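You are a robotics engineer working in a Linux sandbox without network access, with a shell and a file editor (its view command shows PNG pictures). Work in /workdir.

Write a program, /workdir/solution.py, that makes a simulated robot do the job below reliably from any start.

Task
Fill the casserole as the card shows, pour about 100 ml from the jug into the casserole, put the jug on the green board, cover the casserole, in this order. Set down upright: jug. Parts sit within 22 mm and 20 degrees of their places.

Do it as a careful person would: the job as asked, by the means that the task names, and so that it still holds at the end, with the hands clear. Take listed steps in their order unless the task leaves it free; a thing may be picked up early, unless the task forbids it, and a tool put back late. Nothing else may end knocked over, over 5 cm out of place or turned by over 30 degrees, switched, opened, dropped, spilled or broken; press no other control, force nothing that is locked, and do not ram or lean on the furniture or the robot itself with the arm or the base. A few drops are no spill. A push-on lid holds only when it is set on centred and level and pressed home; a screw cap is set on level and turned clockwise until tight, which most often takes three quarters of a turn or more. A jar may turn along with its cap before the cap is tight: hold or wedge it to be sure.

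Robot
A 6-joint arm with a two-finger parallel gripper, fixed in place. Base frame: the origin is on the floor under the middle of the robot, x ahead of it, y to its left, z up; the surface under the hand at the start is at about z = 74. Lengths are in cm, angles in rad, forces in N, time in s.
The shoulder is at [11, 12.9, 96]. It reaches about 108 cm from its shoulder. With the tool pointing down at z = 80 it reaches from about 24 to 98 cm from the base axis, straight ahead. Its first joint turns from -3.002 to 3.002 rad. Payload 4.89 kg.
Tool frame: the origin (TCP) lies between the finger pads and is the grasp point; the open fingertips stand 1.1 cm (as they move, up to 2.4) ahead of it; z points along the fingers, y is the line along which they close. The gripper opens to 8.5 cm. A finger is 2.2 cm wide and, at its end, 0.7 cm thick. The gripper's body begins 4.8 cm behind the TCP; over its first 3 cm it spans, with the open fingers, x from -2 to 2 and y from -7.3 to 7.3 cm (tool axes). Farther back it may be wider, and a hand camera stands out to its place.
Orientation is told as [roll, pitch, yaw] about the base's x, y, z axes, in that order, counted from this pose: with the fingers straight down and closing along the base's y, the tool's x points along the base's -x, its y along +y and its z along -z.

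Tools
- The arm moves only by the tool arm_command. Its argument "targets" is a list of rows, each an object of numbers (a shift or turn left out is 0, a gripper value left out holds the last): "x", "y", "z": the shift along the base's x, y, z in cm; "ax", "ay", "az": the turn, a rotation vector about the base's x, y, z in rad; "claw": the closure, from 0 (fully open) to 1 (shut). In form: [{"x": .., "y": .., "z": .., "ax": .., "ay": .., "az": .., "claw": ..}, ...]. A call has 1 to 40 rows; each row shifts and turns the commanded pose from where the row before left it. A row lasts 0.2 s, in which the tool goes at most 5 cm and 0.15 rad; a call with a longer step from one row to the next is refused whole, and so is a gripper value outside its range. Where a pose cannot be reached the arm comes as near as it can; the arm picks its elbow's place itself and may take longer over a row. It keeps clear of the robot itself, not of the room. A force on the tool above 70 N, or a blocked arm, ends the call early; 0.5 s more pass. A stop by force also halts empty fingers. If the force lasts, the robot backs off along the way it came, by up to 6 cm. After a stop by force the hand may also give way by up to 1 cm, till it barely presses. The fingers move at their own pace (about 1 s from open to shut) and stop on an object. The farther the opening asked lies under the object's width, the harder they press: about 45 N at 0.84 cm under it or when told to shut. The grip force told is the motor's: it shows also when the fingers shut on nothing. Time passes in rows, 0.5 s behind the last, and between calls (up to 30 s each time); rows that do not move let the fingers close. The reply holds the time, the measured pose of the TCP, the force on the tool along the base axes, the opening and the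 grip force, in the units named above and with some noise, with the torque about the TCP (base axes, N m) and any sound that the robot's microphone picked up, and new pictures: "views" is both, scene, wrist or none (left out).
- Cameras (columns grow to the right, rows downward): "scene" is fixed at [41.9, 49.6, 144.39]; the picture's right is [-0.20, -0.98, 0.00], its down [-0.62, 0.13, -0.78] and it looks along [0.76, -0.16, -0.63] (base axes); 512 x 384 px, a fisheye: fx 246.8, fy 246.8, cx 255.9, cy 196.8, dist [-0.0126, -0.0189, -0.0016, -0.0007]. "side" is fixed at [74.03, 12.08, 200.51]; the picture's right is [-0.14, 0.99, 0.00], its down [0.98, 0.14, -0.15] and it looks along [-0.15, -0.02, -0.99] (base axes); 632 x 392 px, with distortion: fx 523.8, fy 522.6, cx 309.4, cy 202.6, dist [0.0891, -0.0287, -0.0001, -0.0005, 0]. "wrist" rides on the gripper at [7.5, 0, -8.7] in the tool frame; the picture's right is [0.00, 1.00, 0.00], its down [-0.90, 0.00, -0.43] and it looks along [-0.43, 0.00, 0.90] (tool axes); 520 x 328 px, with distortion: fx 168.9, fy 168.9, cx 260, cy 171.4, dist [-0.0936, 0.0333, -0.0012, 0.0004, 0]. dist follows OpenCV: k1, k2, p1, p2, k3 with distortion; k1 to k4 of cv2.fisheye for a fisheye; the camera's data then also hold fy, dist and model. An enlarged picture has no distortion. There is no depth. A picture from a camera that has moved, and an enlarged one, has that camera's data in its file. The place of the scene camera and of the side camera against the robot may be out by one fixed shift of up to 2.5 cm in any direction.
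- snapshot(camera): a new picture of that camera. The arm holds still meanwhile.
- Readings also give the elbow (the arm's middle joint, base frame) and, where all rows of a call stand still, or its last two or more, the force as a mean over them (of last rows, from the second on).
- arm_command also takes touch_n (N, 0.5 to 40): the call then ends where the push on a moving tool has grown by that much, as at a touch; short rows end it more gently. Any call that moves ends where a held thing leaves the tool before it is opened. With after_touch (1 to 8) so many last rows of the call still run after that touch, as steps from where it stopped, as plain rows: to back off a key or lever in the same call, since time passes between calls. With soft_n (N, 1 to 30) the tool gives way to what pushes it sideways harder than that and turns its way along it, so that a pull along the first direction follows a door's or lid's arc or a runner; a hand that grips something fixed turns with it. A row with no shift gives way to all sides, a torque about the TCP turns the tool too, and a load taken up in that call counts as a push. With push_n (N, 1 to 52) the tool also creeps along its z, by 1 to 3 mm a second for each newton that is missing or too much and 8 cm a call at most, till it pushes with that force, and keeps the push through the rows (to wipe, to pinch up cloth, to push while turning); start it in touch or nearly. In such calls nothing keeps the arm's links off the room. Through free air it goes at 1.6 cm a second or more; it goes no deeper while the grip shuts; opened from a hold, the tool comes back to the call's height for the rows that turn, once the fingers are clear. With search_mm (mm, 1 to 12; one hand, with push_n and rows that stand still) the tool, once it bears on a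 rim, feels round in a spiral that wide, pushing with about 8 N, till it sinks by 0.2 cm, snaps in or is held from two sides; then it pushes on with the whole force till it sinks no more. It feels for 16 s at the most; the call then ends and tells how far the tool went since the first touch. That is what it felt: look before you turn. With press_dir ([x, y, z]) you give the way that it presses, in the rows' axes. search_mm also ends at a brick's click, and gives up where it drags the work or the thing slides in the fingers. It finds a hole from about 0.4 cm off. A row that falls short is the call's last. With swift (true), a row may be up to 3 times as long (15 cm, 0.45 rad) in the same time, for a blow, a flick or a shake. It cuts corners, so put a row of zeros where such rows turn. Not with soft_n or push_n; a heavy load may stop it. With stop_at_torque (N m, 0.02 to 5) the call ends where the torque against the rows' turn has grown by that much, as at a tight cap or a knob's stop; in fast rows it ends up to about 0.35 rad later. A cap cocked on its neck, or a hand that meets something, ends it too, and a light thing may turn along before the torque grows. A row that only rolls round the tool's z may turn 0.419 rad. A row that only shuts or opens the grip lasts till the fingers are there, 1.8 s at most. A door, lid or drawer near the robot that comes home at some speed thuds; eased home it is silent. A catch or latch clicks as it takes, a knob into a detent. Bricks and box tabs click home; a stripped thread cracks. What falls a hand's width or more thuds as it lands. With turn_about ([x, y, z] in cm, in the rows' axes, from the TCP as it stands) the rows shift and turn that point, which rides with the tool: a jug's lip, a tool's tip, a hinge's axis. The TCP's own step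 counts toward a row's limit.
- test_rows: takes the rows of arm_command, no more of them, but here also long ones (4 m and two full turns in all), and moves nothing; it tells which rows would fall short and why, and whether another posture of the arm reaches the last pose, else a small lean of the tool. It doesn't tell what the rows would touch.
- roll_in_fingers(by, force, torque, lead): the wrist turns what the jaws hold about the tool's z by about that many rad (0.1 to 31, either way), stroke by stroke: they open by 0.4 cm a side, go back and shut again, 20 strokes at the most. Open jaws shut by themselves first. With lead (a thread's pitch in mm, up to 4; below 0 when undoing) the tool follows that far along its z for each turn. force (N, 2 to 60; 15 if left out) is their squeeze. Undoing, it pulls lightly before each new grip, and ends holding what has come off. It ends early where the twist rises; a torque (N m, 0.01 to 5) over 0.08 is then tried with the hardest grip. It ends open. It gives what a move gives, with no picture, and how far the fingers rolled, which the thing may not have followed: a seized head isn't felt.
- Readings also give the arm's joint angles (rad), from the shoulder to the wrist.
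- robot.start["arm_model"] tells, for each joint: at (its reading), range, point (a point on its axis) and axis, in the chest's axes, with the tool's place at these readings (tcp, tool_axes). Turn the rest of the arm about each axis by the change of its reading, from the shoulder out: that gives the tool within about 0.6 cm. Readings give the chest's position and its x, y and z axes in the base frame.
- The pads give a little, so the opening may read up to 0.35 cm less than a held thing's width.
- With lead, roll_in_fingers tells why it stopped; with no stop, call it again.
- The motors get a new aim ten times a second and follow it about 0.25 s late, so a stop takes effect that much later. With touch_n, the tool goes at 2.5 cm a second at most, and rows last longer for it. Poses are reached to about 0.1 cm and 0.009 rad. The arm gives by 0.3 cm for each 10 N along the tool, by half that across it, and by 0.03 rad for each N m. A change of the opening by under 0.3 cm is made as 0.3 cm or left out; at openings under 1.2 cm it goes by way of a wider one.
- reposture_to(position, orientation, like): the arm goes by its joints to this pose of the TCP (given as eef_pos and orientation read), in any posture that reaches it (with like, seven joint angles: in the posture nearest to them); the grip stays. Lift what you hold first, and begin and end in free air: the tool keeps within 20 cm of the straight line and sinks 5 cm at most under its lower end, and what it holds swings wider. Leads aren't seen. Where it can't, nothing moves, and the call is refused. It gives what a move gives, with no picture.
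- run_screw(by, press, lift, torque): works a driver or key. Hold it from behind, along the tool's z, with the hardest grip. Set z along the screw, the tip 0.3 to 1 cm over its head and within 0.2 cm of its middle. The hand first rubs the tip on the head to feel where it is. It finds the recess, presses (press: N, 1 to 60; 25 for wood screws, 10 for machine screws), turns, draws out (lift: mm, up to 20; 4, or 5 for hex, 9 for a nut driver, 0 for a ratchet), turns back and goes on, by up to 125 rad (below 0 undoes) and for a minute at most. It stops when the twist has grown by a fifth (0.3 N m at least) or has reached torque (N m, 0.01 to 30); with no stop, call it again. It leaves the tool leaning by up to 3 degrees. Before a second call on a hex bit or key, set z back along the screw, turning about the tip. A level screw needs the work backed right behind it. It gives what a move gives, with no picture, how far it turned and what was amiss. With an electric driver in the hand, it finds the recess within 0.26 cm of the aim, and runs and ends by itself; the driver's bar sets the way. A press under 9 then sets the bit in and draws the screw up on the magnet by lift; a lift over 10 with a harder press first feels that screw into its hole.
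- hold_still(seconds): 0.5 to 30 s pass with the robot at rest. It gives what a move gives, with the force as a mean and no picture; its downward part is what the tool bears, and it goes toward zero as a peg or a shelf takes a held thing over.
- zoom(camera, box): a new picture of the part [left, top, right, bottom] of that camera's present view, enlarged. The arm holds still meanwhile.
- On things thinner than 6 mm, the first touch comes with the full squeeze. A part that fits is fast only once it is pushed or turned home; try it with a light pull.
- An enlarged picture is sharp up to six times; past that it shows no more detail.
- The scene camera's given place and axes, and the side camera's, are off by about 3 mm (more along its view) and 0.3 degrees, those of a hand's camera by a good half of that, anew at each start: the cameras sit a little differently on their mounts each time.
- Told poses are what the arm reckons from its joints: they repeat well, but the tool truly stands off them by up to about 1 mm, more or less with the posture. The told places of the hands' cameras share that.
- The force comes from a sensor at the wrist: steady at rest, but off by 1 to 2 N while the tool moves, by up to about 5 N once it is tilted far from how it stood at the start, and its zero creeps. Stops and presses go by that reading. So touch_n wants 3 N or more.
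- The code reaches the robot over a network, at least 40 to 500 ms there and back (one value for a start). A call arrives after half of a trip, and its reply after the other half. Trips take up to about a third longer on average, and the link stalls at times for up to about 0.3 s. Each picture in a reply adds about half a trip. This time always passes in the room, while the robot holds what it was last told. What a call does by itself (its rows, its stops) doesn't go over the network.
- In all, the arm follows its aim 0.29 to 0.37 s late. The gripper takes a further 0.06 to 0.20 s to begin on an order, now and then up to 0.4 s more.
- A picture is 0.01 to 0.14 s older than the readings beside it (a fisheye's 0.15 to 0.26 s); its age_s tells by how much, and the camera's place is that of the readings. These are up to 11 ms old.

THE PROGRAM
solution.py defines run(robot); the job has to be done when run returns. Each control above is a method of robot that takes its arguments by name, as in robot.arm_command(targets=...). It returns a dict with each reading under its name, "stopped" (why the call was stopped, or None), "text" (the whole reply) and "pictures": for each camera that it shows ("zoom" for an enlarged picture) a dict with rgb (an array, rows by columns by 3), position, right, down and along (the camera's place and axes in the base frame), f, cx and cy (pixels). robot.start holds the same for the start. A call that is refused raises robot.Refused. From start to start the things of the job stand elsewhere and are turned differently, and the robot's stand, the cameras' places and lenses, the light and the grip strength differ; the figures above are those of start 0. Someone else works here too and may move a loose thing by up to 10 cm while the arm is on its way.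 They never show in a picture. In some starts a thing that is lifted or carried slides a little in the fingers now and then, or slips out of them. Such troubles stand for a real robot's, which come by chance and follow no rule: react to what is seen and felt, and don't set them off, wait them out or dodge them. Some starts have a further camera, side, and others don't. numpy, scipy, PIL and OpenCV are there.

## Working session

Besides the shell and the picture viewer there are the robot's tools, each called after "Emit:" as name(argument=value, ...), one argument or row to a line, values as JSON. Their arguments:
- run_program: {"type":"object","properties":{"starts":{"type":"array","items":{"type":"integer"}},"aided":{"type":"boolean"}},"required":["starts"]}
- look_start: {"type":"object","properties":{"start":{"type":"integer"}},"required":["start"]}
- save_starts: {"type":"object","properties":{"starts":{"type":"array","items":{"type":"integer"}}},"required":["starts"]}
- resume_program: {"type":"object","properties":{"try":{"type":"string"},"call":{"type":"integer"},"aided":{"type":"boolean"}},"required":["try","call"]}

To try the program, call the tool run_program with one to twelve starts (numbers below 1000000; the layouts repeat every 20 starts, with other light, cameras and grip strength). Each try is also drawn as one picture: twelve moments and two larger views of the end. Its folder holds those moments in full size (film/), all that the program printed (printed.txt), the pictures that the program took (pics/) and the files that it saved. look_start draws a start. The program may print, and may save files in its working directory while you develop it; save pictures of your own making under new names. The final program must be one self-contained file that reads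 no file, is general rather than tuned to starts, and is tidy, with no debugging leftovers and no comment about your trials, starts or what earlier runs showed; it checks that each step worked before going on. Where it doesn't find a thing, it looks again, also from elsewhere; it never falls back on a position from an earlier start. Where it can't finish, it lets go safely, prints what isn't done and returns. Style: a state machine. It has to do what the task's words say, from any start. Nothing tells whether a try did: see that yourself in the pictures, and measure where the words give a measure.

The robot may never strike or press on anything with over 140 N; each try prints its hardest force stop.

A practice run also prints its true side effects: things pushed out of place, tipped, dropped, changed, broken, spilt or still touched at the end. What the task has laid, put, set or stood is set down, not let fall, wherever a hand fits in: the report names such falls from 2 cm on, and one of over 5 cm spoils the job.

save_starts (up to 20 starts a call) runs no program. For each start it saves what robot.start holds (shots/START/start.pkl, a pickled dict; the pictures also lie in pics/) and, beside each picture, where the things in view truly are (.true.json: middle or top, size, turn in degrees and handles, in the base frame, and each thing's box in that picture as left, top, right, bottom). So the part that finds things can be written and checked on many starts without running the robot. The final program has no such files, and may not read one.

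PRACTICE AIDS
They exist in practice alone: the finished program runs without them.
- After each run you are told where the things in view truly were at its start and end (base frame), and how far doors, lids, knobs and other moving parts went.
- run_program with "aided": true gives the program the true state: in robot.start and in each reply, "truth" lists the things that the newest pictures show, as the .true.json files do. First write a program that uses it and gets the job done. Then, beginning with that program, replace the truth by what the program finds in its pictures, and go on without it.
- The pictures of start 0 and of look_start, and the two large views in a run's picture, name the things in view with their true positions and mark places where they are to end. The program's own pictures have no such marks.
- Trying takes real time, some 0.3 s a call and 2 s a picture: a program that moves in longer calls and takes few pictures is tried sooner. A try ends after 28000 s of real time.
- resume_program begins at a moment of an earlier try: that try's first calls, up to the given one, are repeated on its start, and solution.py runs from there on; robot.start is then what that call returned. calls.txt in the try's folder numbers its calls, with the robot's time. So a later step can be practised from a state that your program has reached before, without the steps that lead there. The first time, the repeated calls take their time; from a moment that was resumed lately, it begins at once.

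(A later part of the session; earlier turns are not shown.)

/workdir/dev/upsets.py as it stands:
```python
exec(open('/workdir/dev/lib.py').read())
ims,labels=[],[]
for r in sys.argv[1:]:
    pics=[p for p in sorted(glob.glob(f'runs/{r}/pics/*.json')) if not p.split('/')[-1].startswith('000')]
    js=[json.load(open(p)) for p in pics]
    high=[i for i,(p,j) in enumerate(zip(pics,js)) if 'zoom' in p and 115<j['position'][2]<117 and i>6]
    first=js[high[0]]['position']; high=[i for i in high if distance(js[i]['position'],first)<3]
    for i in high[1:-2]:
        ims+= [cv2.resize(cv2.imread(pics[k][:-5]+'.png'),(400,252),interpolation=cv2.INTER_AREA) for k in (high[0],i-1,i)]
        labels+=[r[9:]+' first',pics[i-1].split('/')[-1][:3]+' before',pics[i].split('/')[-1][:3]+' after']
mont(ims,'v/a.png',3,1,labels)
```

View /workdir/v/fill.png

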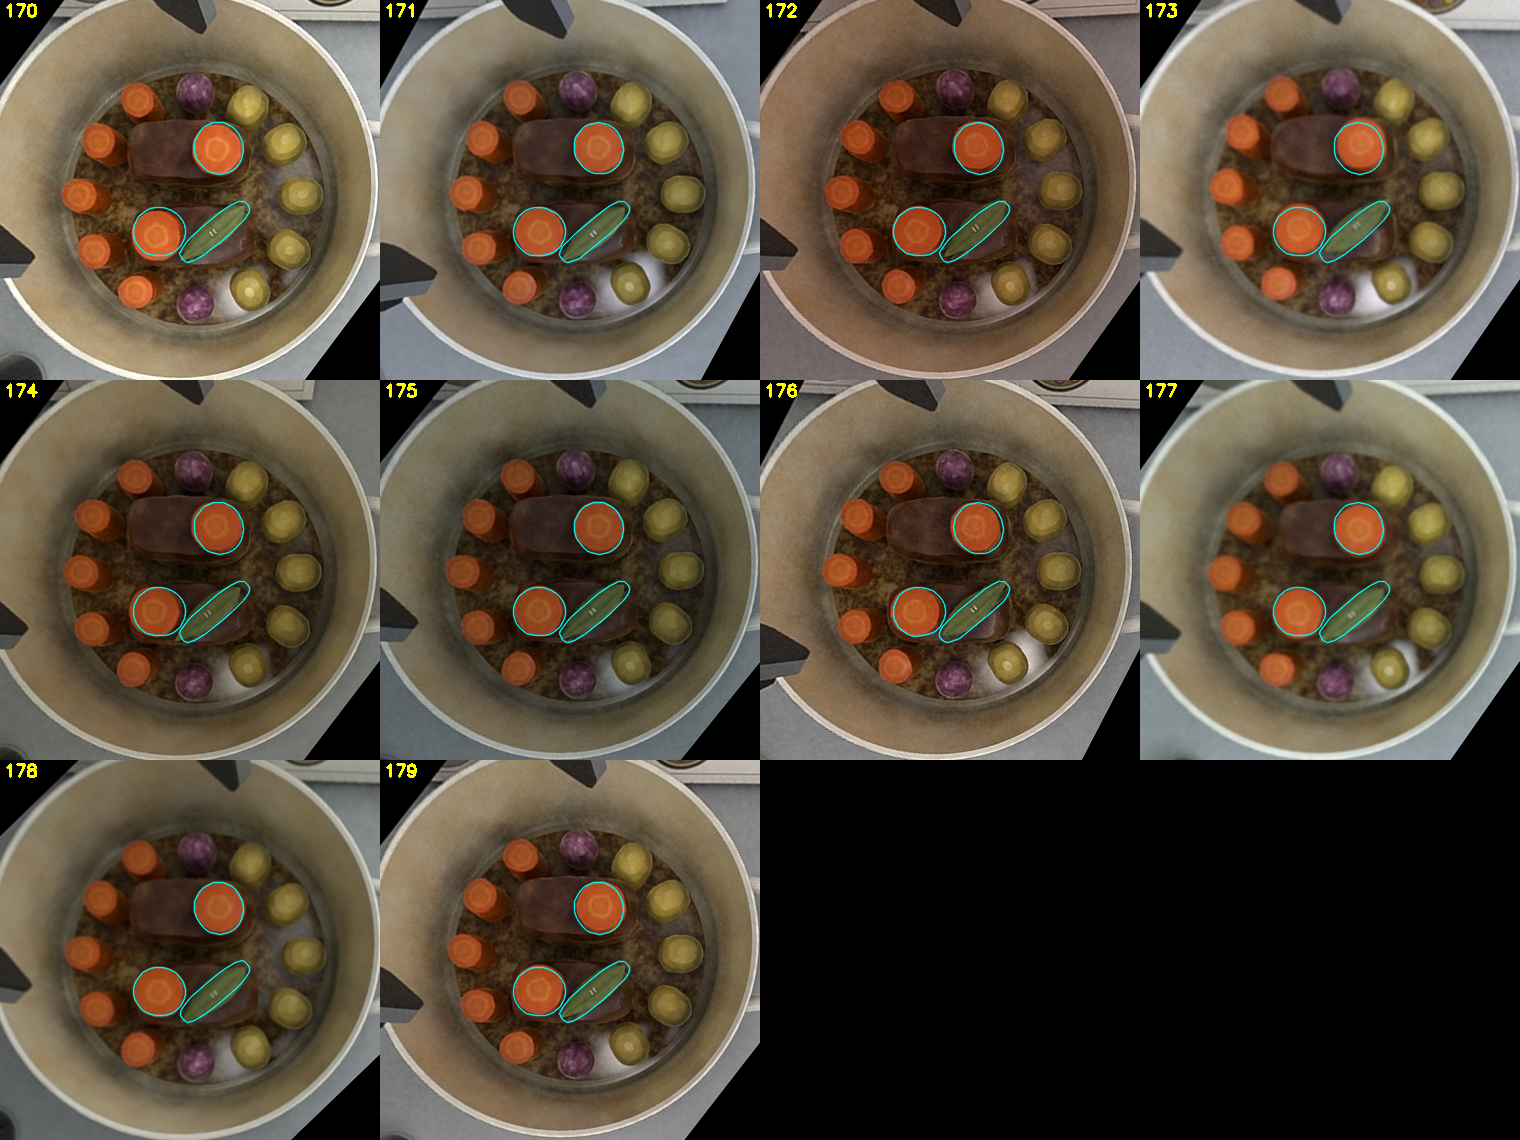

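View /workdir/v/jug.png

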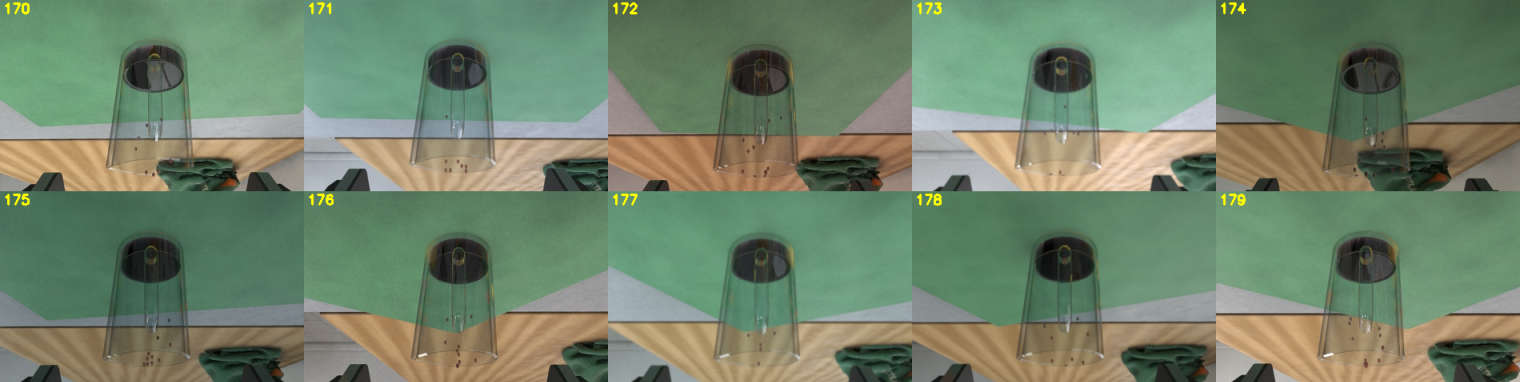

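View /workdir/v/lid.png

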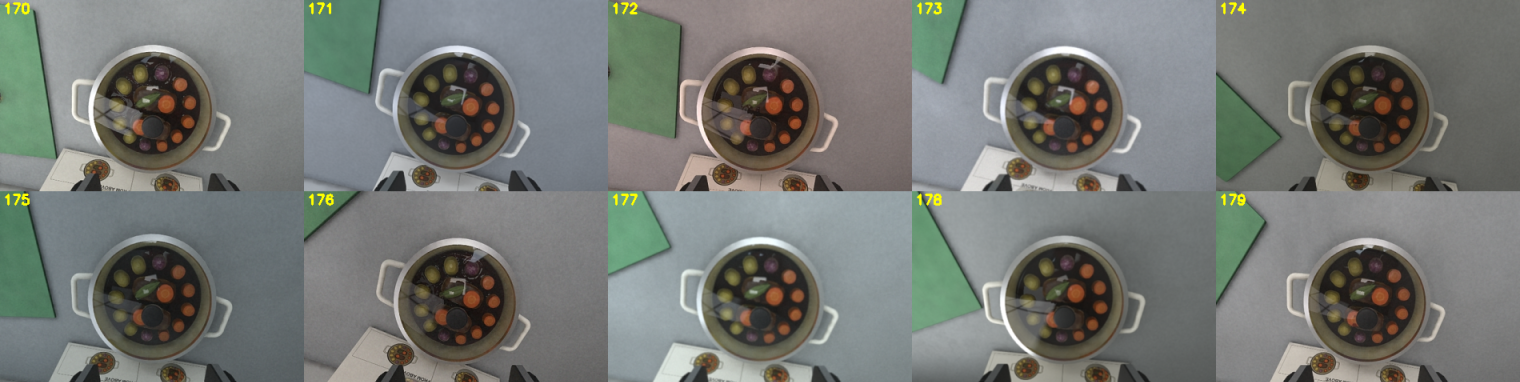

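```bash
cd /workdir && cat dev/verify.py && ls && ls -d */066* 2>/dev/null
```

```text
exec(open('/workdir/dev/lib.py').read())
import re
runs=sorted(glob.glob(f'runs/{sys.argv[1]}_start*'))
rows=[]
for r in runs:
    n=int(r.split('start')[1])
    t=json.load(open(glob.glob(f'shots/{n%20}/pics/*scene.true.json')[0]))
    things=t if isinstance(t,list) else t.get('things',t)
    pot=next(x for x in things if 'casserole' in str(x.get('name')))
    pxy=np.array(pot['centre'][:2]); pyaw=np.radians(pot['yaw'])
    room=Room(); room.table=74.; room.pot=Spot(pxy,74.,pyaw,1)
    fs=sorted(glob.glob(r+'/pics/*_zoom.png')); cams=[(f,json.load(open(f[:-4]+'.json'))) for f in fs]
    def aims(c,xy,z):
        p,a=np.array(c['position']),np.array(c['along']); return a[2]<-0.3 and distance(p+a*(z-p[2])/a[2],xy)
    fill=[f for f,c in cams[:-1] if (aims(c,pxy,80) or 99)<4 and c['position'][2]>100][-1]
    c=load(fill)
    S=380; g=(np.arange(S)-S/2+.5)*29/S
    X,Y=np.meshgrid(g,-g); P=np.stack([X,Y,0*X],-1)@turn(pyaw*UP).T+at(pxy,78.8)
    q=pixels(c,P.reshape(-1,3)).reshape(S,S,2).astype(np.float32)
    im=cv2.remap(c['rgb'][...,::-1],q[...,0],q[...,1],cv2.INTER_CUBIC)
    eye=c['position']
    for pl in RECIPE:
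        if not pl.rise: continue
        go=room.goal(pl); pts=piece_points(pl.kind,go.xy,go.z,go.yaw)
        pts=eye+(pts-eye)*((78.8-eye[2])/(pts[:,2]-eye[2]))[:,None]
        u=(pts-at(pxy,0))@turn(pyaw*UP); px=np.c_[u[:,0]*S/29+S/2,-u[:,1]*S/29+S/2]
        cv2.polylines(im,[cv2.convexHull(np.round(px).astype(np.int32))],True,(255,255,0),1,cv2.LINE_AA)
    fit=lambda f:(lambda i:cv2.resize(i,None,fx=(k:=S/max(i.shape[:2])),fy=k,interpolation=cv2.INTER_AREA))(cv2.imread(f))
    low=[f for f,c in cams[-8:] if c['along'][2]>-0.93 and c['position'][2]<100]
    rows.append((n,im,fit(low[-1] if low else cams[-4][0]),fit(cams[-1][0])))
for k,name in ((1,'fill'),(2,'jug'),(3,'lid')):
    mont([r[k] for r in rows],f'v/{name}.png',4 if k==1 else 5,1 if k==1 else .8,labels=[r[0] for r in rows])
__pycache__
dev
mk.sh
mont.py
pics
runs
shots
solution.py
src
src_v1
start0
v
runs/066_start170
runs/066_start171
runs/066_start172
runs/066_start173
runs/066_start174
runs/066_start175
runs/066_start176
runs/066_start177
runs/066_start178
runs/066_start179
```

```bash
cd /workdir && for r in runs/064_start* runs/065_start* runs/066_start*; do echo "== $r"; cat $r/printed.txt | cut -c1-200 | head -20; done; ls runs/066_start175
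```

```text
== runs/064_start150
Trying again: the fingers closed on no potato half.
Done: filled, 100 ml poured, the jug on the board, the lid on.
== runs/064_start151
Done: filled, 100 ml poured, the jug on the board, the lid on.
== runs/064_start152
Done: filled, 101 ml poured, the jug on the board, the lid on.
== runs/064_start153
Done: filled, 100 ml poured, the jug on the board, the lid on.
== runs/064_start154
Trying again: the fingers closed on no shallot.
Done: filled, 101 ml poured, the jug on the board, the lid on.
== runs/064_start155
Done: filled, 100 ml poured, the jug on the board, the lid on.
== runs/064_start156
Trying again: the fingers closed on no carrot chunk.
Done: filled, 100 ml poured, the jug on the board, the lid on.
== runs/064_start157
Trying again: the fingers closed on no potato half.
Done: filled, 100 ml poured, the jug on the board, the lid on.
== runs/064_start158
Trying again: the arm was stopped (stopped in row 9: the held thing left the tool; the commanded pose is now the measured one).
Done: filled, 100 ml poured, the jug on the board, the lid on.
== runs/064_start159
Trying again: the arm was stopped (stopped in row 6: the held thing left the tool; the commanded pose is now the measured one).
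Done: filled, 97 ml poured, the jug on the board, the lid on.
== runs/065_start160
Trying again: the lid is no longer where it was.
Done: filled, 100 ml poured, the jug on the board, the lid on.
== runs/065_start161
Trying again: the fingers closed on no carrot round.
Done: filled, 100 ml poured, the jug on the board, the lid on.
== runs/065_start162
Trying again: the fingers closed on no carrot chunk.
Done: filled, 100 ml poured, the jug on the board, the lid on.
== runs/065_start163
Done: filled, 100 ml poured, the jug on the board, the lid on.
== runs/065_start164
Trying again: the fingers closed on no carrot chunk.
Done: filled, 98 ml poured, the jug on the board, the lid on.
== runs/065_start165
Done: filled, 98 ml poured, the jug on the board, the lid on.
== runs/065_start166
Trying again: the arm was stopped (stopped in row 6: the held thing left the tool; the commanded pose is now the measured one).
Trying again: the arm was stopped (stopped in row 6: the held thing left the tool; the commanded pose is now the measured one).
Done: filled, 100 ml poured, the jug on the board, the lid on.
== runs/065_start167
Trying again: the fingers met something over the carrot chunk.
Trying again: the arm was stopped (stopped in row 6: the held thing left the tool; the commanded pose is now the measured one).
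Trying again: the arm was stopped (stopped in row 10: the held thing left the tool; the commanded pose is now the measured one).
Trying again: the arm was stopped (stopped in row 6: the held thing left the tool; the commanded pose is now the measured one).
Done: filled, 98 ml poured, the jug on the board, the lid on.
== runs/065_start168
Done: filled, 99 ml poured, the jug on the board, the lid on.
== runs/065_start169
Done: filled, 101 ml poured, the jug on the board, the lid on.
== runs/066_start170
Done: filled, 101 ml poured, the jug on the board, the lid on.
== runs/066_start171
Trying again: the fingers met something over the carrot chunk.
Done: filled, 101 ml poured, the jug on the board, the lid on.
== runs/066_start172
Trying again: the arm was stopped (stopped in row 6: the held thing left the tool; the commanded pose is now the measured one).
Trying again: the fingers closed on no shallot.
Done: filled, 99 ml poured, the jug on the board, the lid on.
== runs/066_start173
Done: filled, 100 ml poured, the jug on the board, the lid on.
== runs/066_start174
Trying again: the arm was stopped (stopped in row 6: the held thing left the tool; the commanded pose is now the measured one).
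Trying again: the fingers closed on no carrot chunk.
Done: filled, 100 ml poured, the jug on the board, the lid on.
== runs/066_start175
Trying again: the arm was stopped (stopped in row 6: the held thing left the tool; the commanded pose is now the measured one).
Trying again: the fingers closed on no potato half.
Done: filled, 101 ml poured, the jug on the board, the lid on.
== runs/066_start176
Done: filled, 100 ml poured, the jug on the board, the lid on.
== runs/066_start177
Done: filled, 100 ml poured, the jug on the board, the lid on.
== runs/066_start178
Trying again: the arm was stopped (stopped in row 6: the held thing left the tool; the commanded pose is now the measured one).
Done: filled, 100 ml poured, the jug on the board, the lid on.
== runs/066_start179
Done: filled, 100 ml poured, the jug on the board, the lid on.
calls.txt
film
film.png
pics
printed.txt
solution.py
```

```bash
cd /workdir && python dev/upsets.py 066_start171 066_start172 066_start174 066_start175 066_start178; python -m py_compile solution.py && grep -nE "open\(|truth|pickle|imwrite|np\.load|np\.save" solution.py; wc -l solution.py
```

```text
1987 solution.py
```

View /workdir/v/a.png

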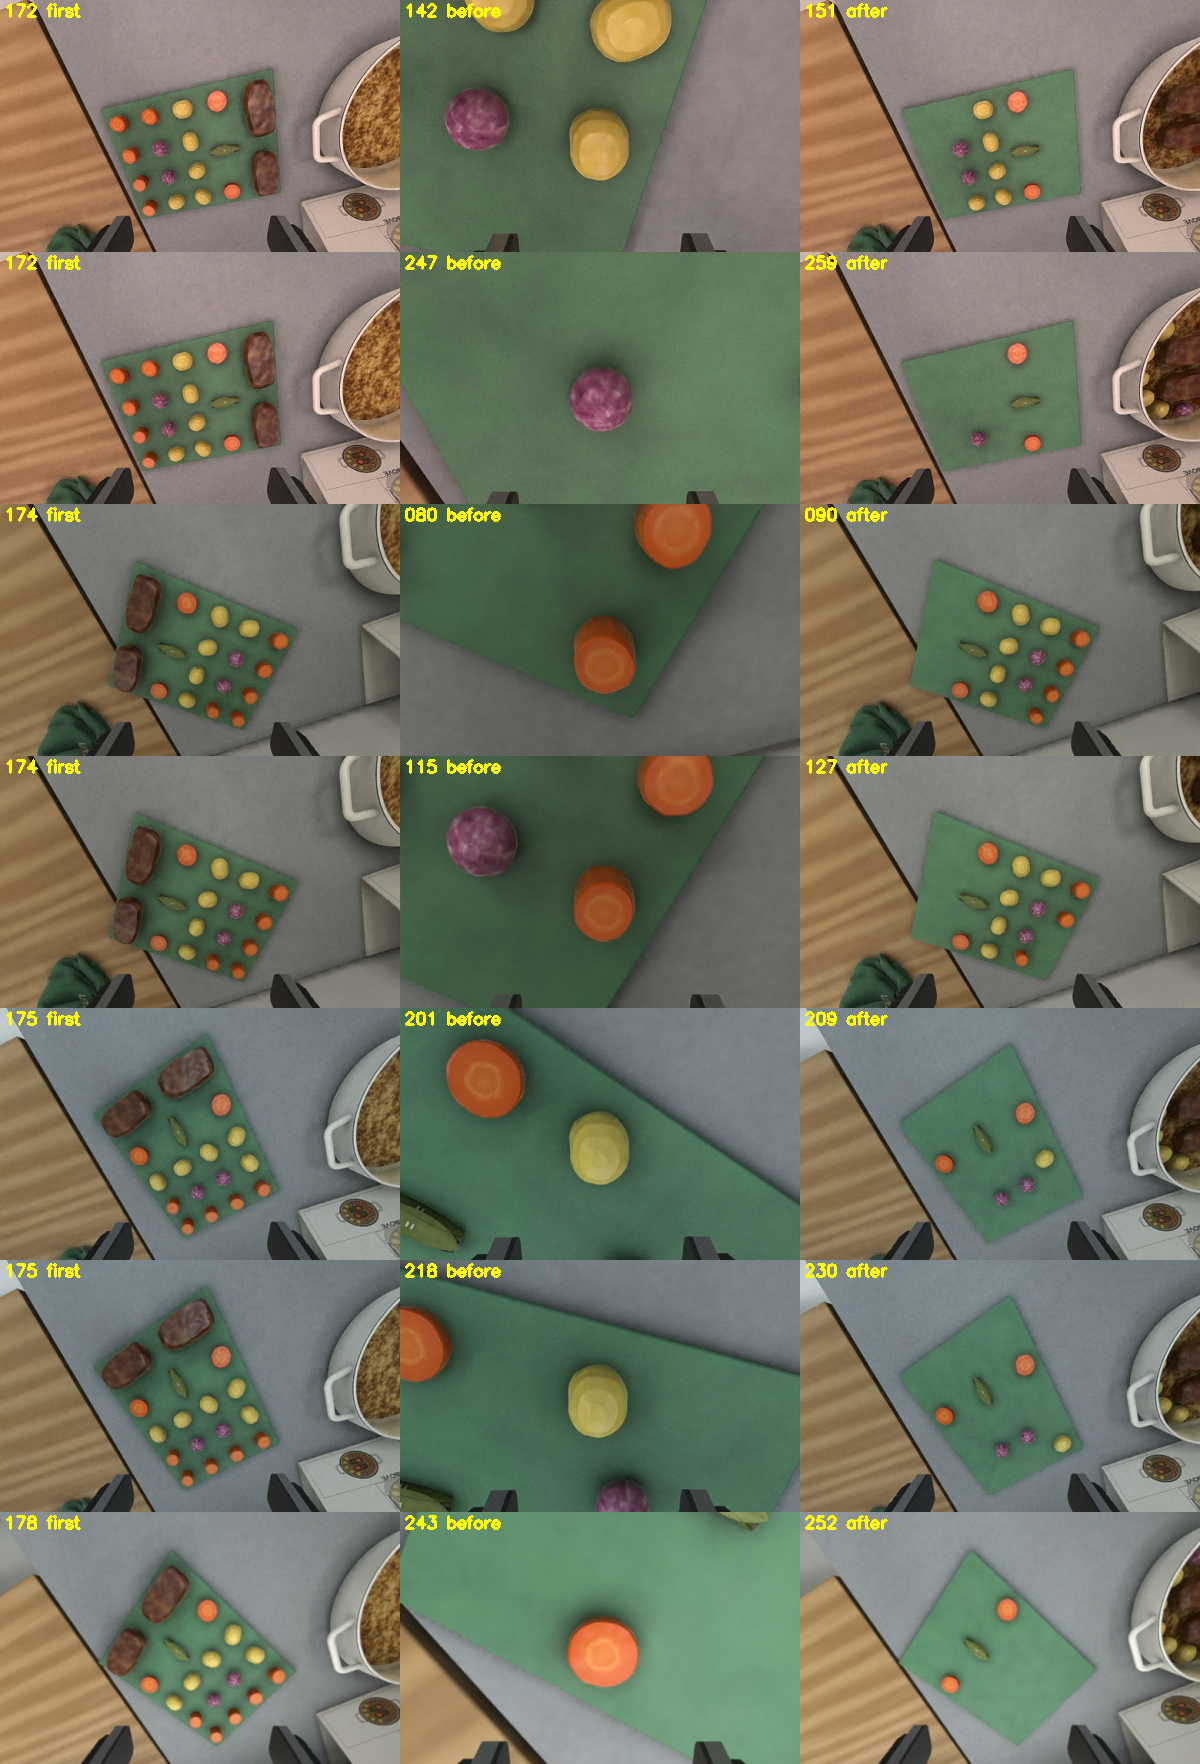

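View /workdir/runs/066_start175/film.png

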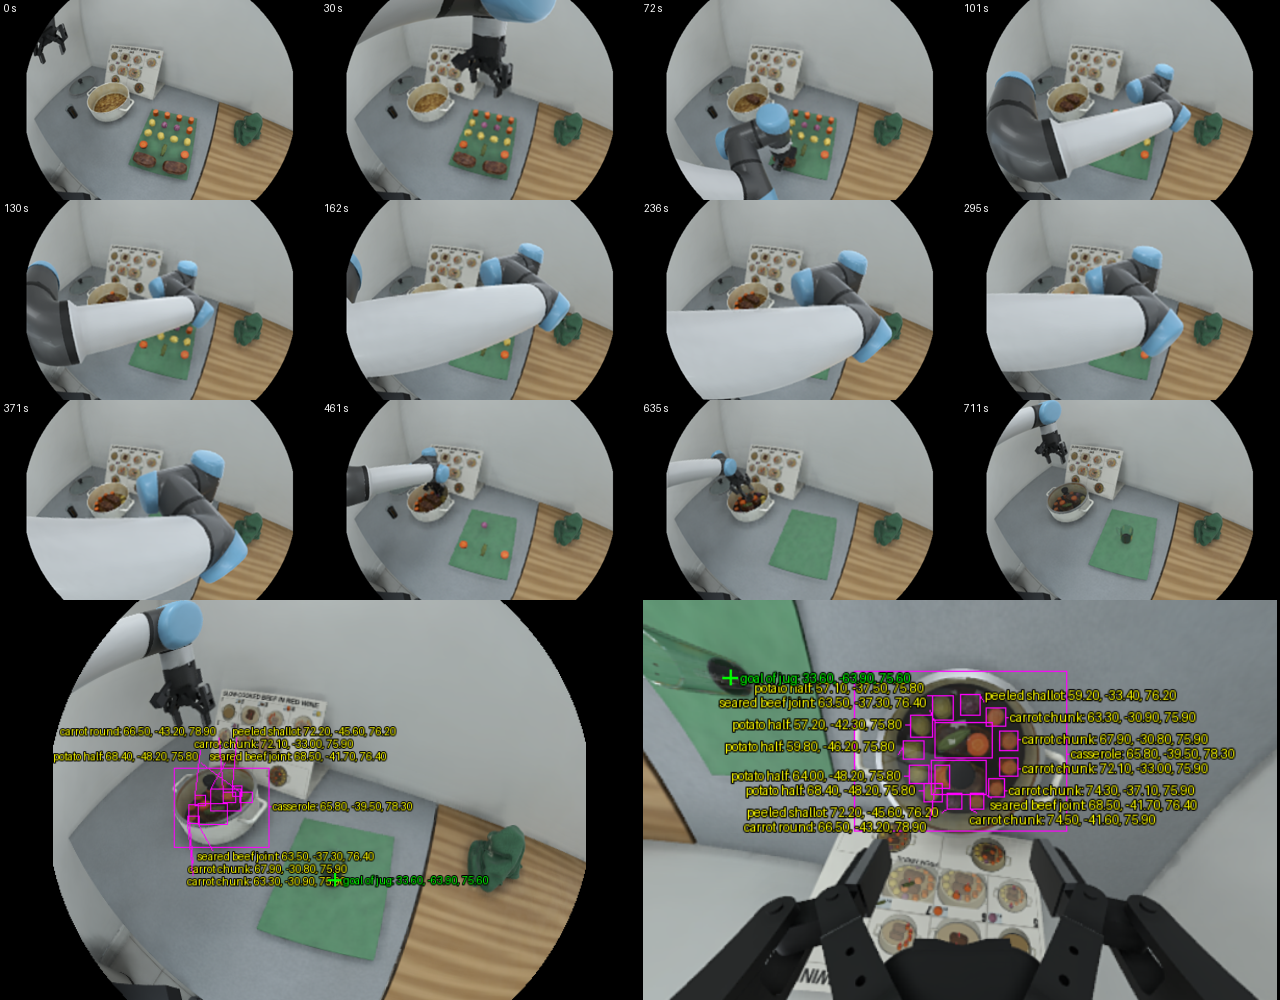

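```bash
cd /workdir && cat dev/upsets.py; cmp solution.py runs/066_start175/solution.py && cmp solution.py runs/064_start150/solution.py && echo identical; grep -n "left the tool" runs/066_start17*/calls.txt | cut -c1-220
```

```text
exec(open('/workdir/dev/lib.py').read())
ims,labels=[],[]
for r in sys.argv[1:]:
    pics=[p for p in sorted(glob.glob(f'runs/{r}/pics/*.json')) if not p.split('/')[-1].startswith('000')]
    js=[json.load(open(p)) for p in pics]
    high=[i for i,(p,j) in enumerate(zip(pics,js)) if 'zoom' in p and 115<j['position'][2]<117 and i>6]
    first=js[high[0]]['position']; high=[i for i in high if distance(js[i]['position'],first)<3]
    for i in high[1:-2]:
        ims+= [cv2.resize(cv2.imread(pics[k][:-5]+'.png'),(400,252),interpolation=cv2.INTER_AREA) for k in (high[0],i-1,i)]
        labels+=[r[9:]+' first',pics[i-1].split('/')[-1][:3]+' before',pics[i].split('/')[-1][:3]+' after']
mont(ims,'v/a.png',3,1,labels)
identical
```

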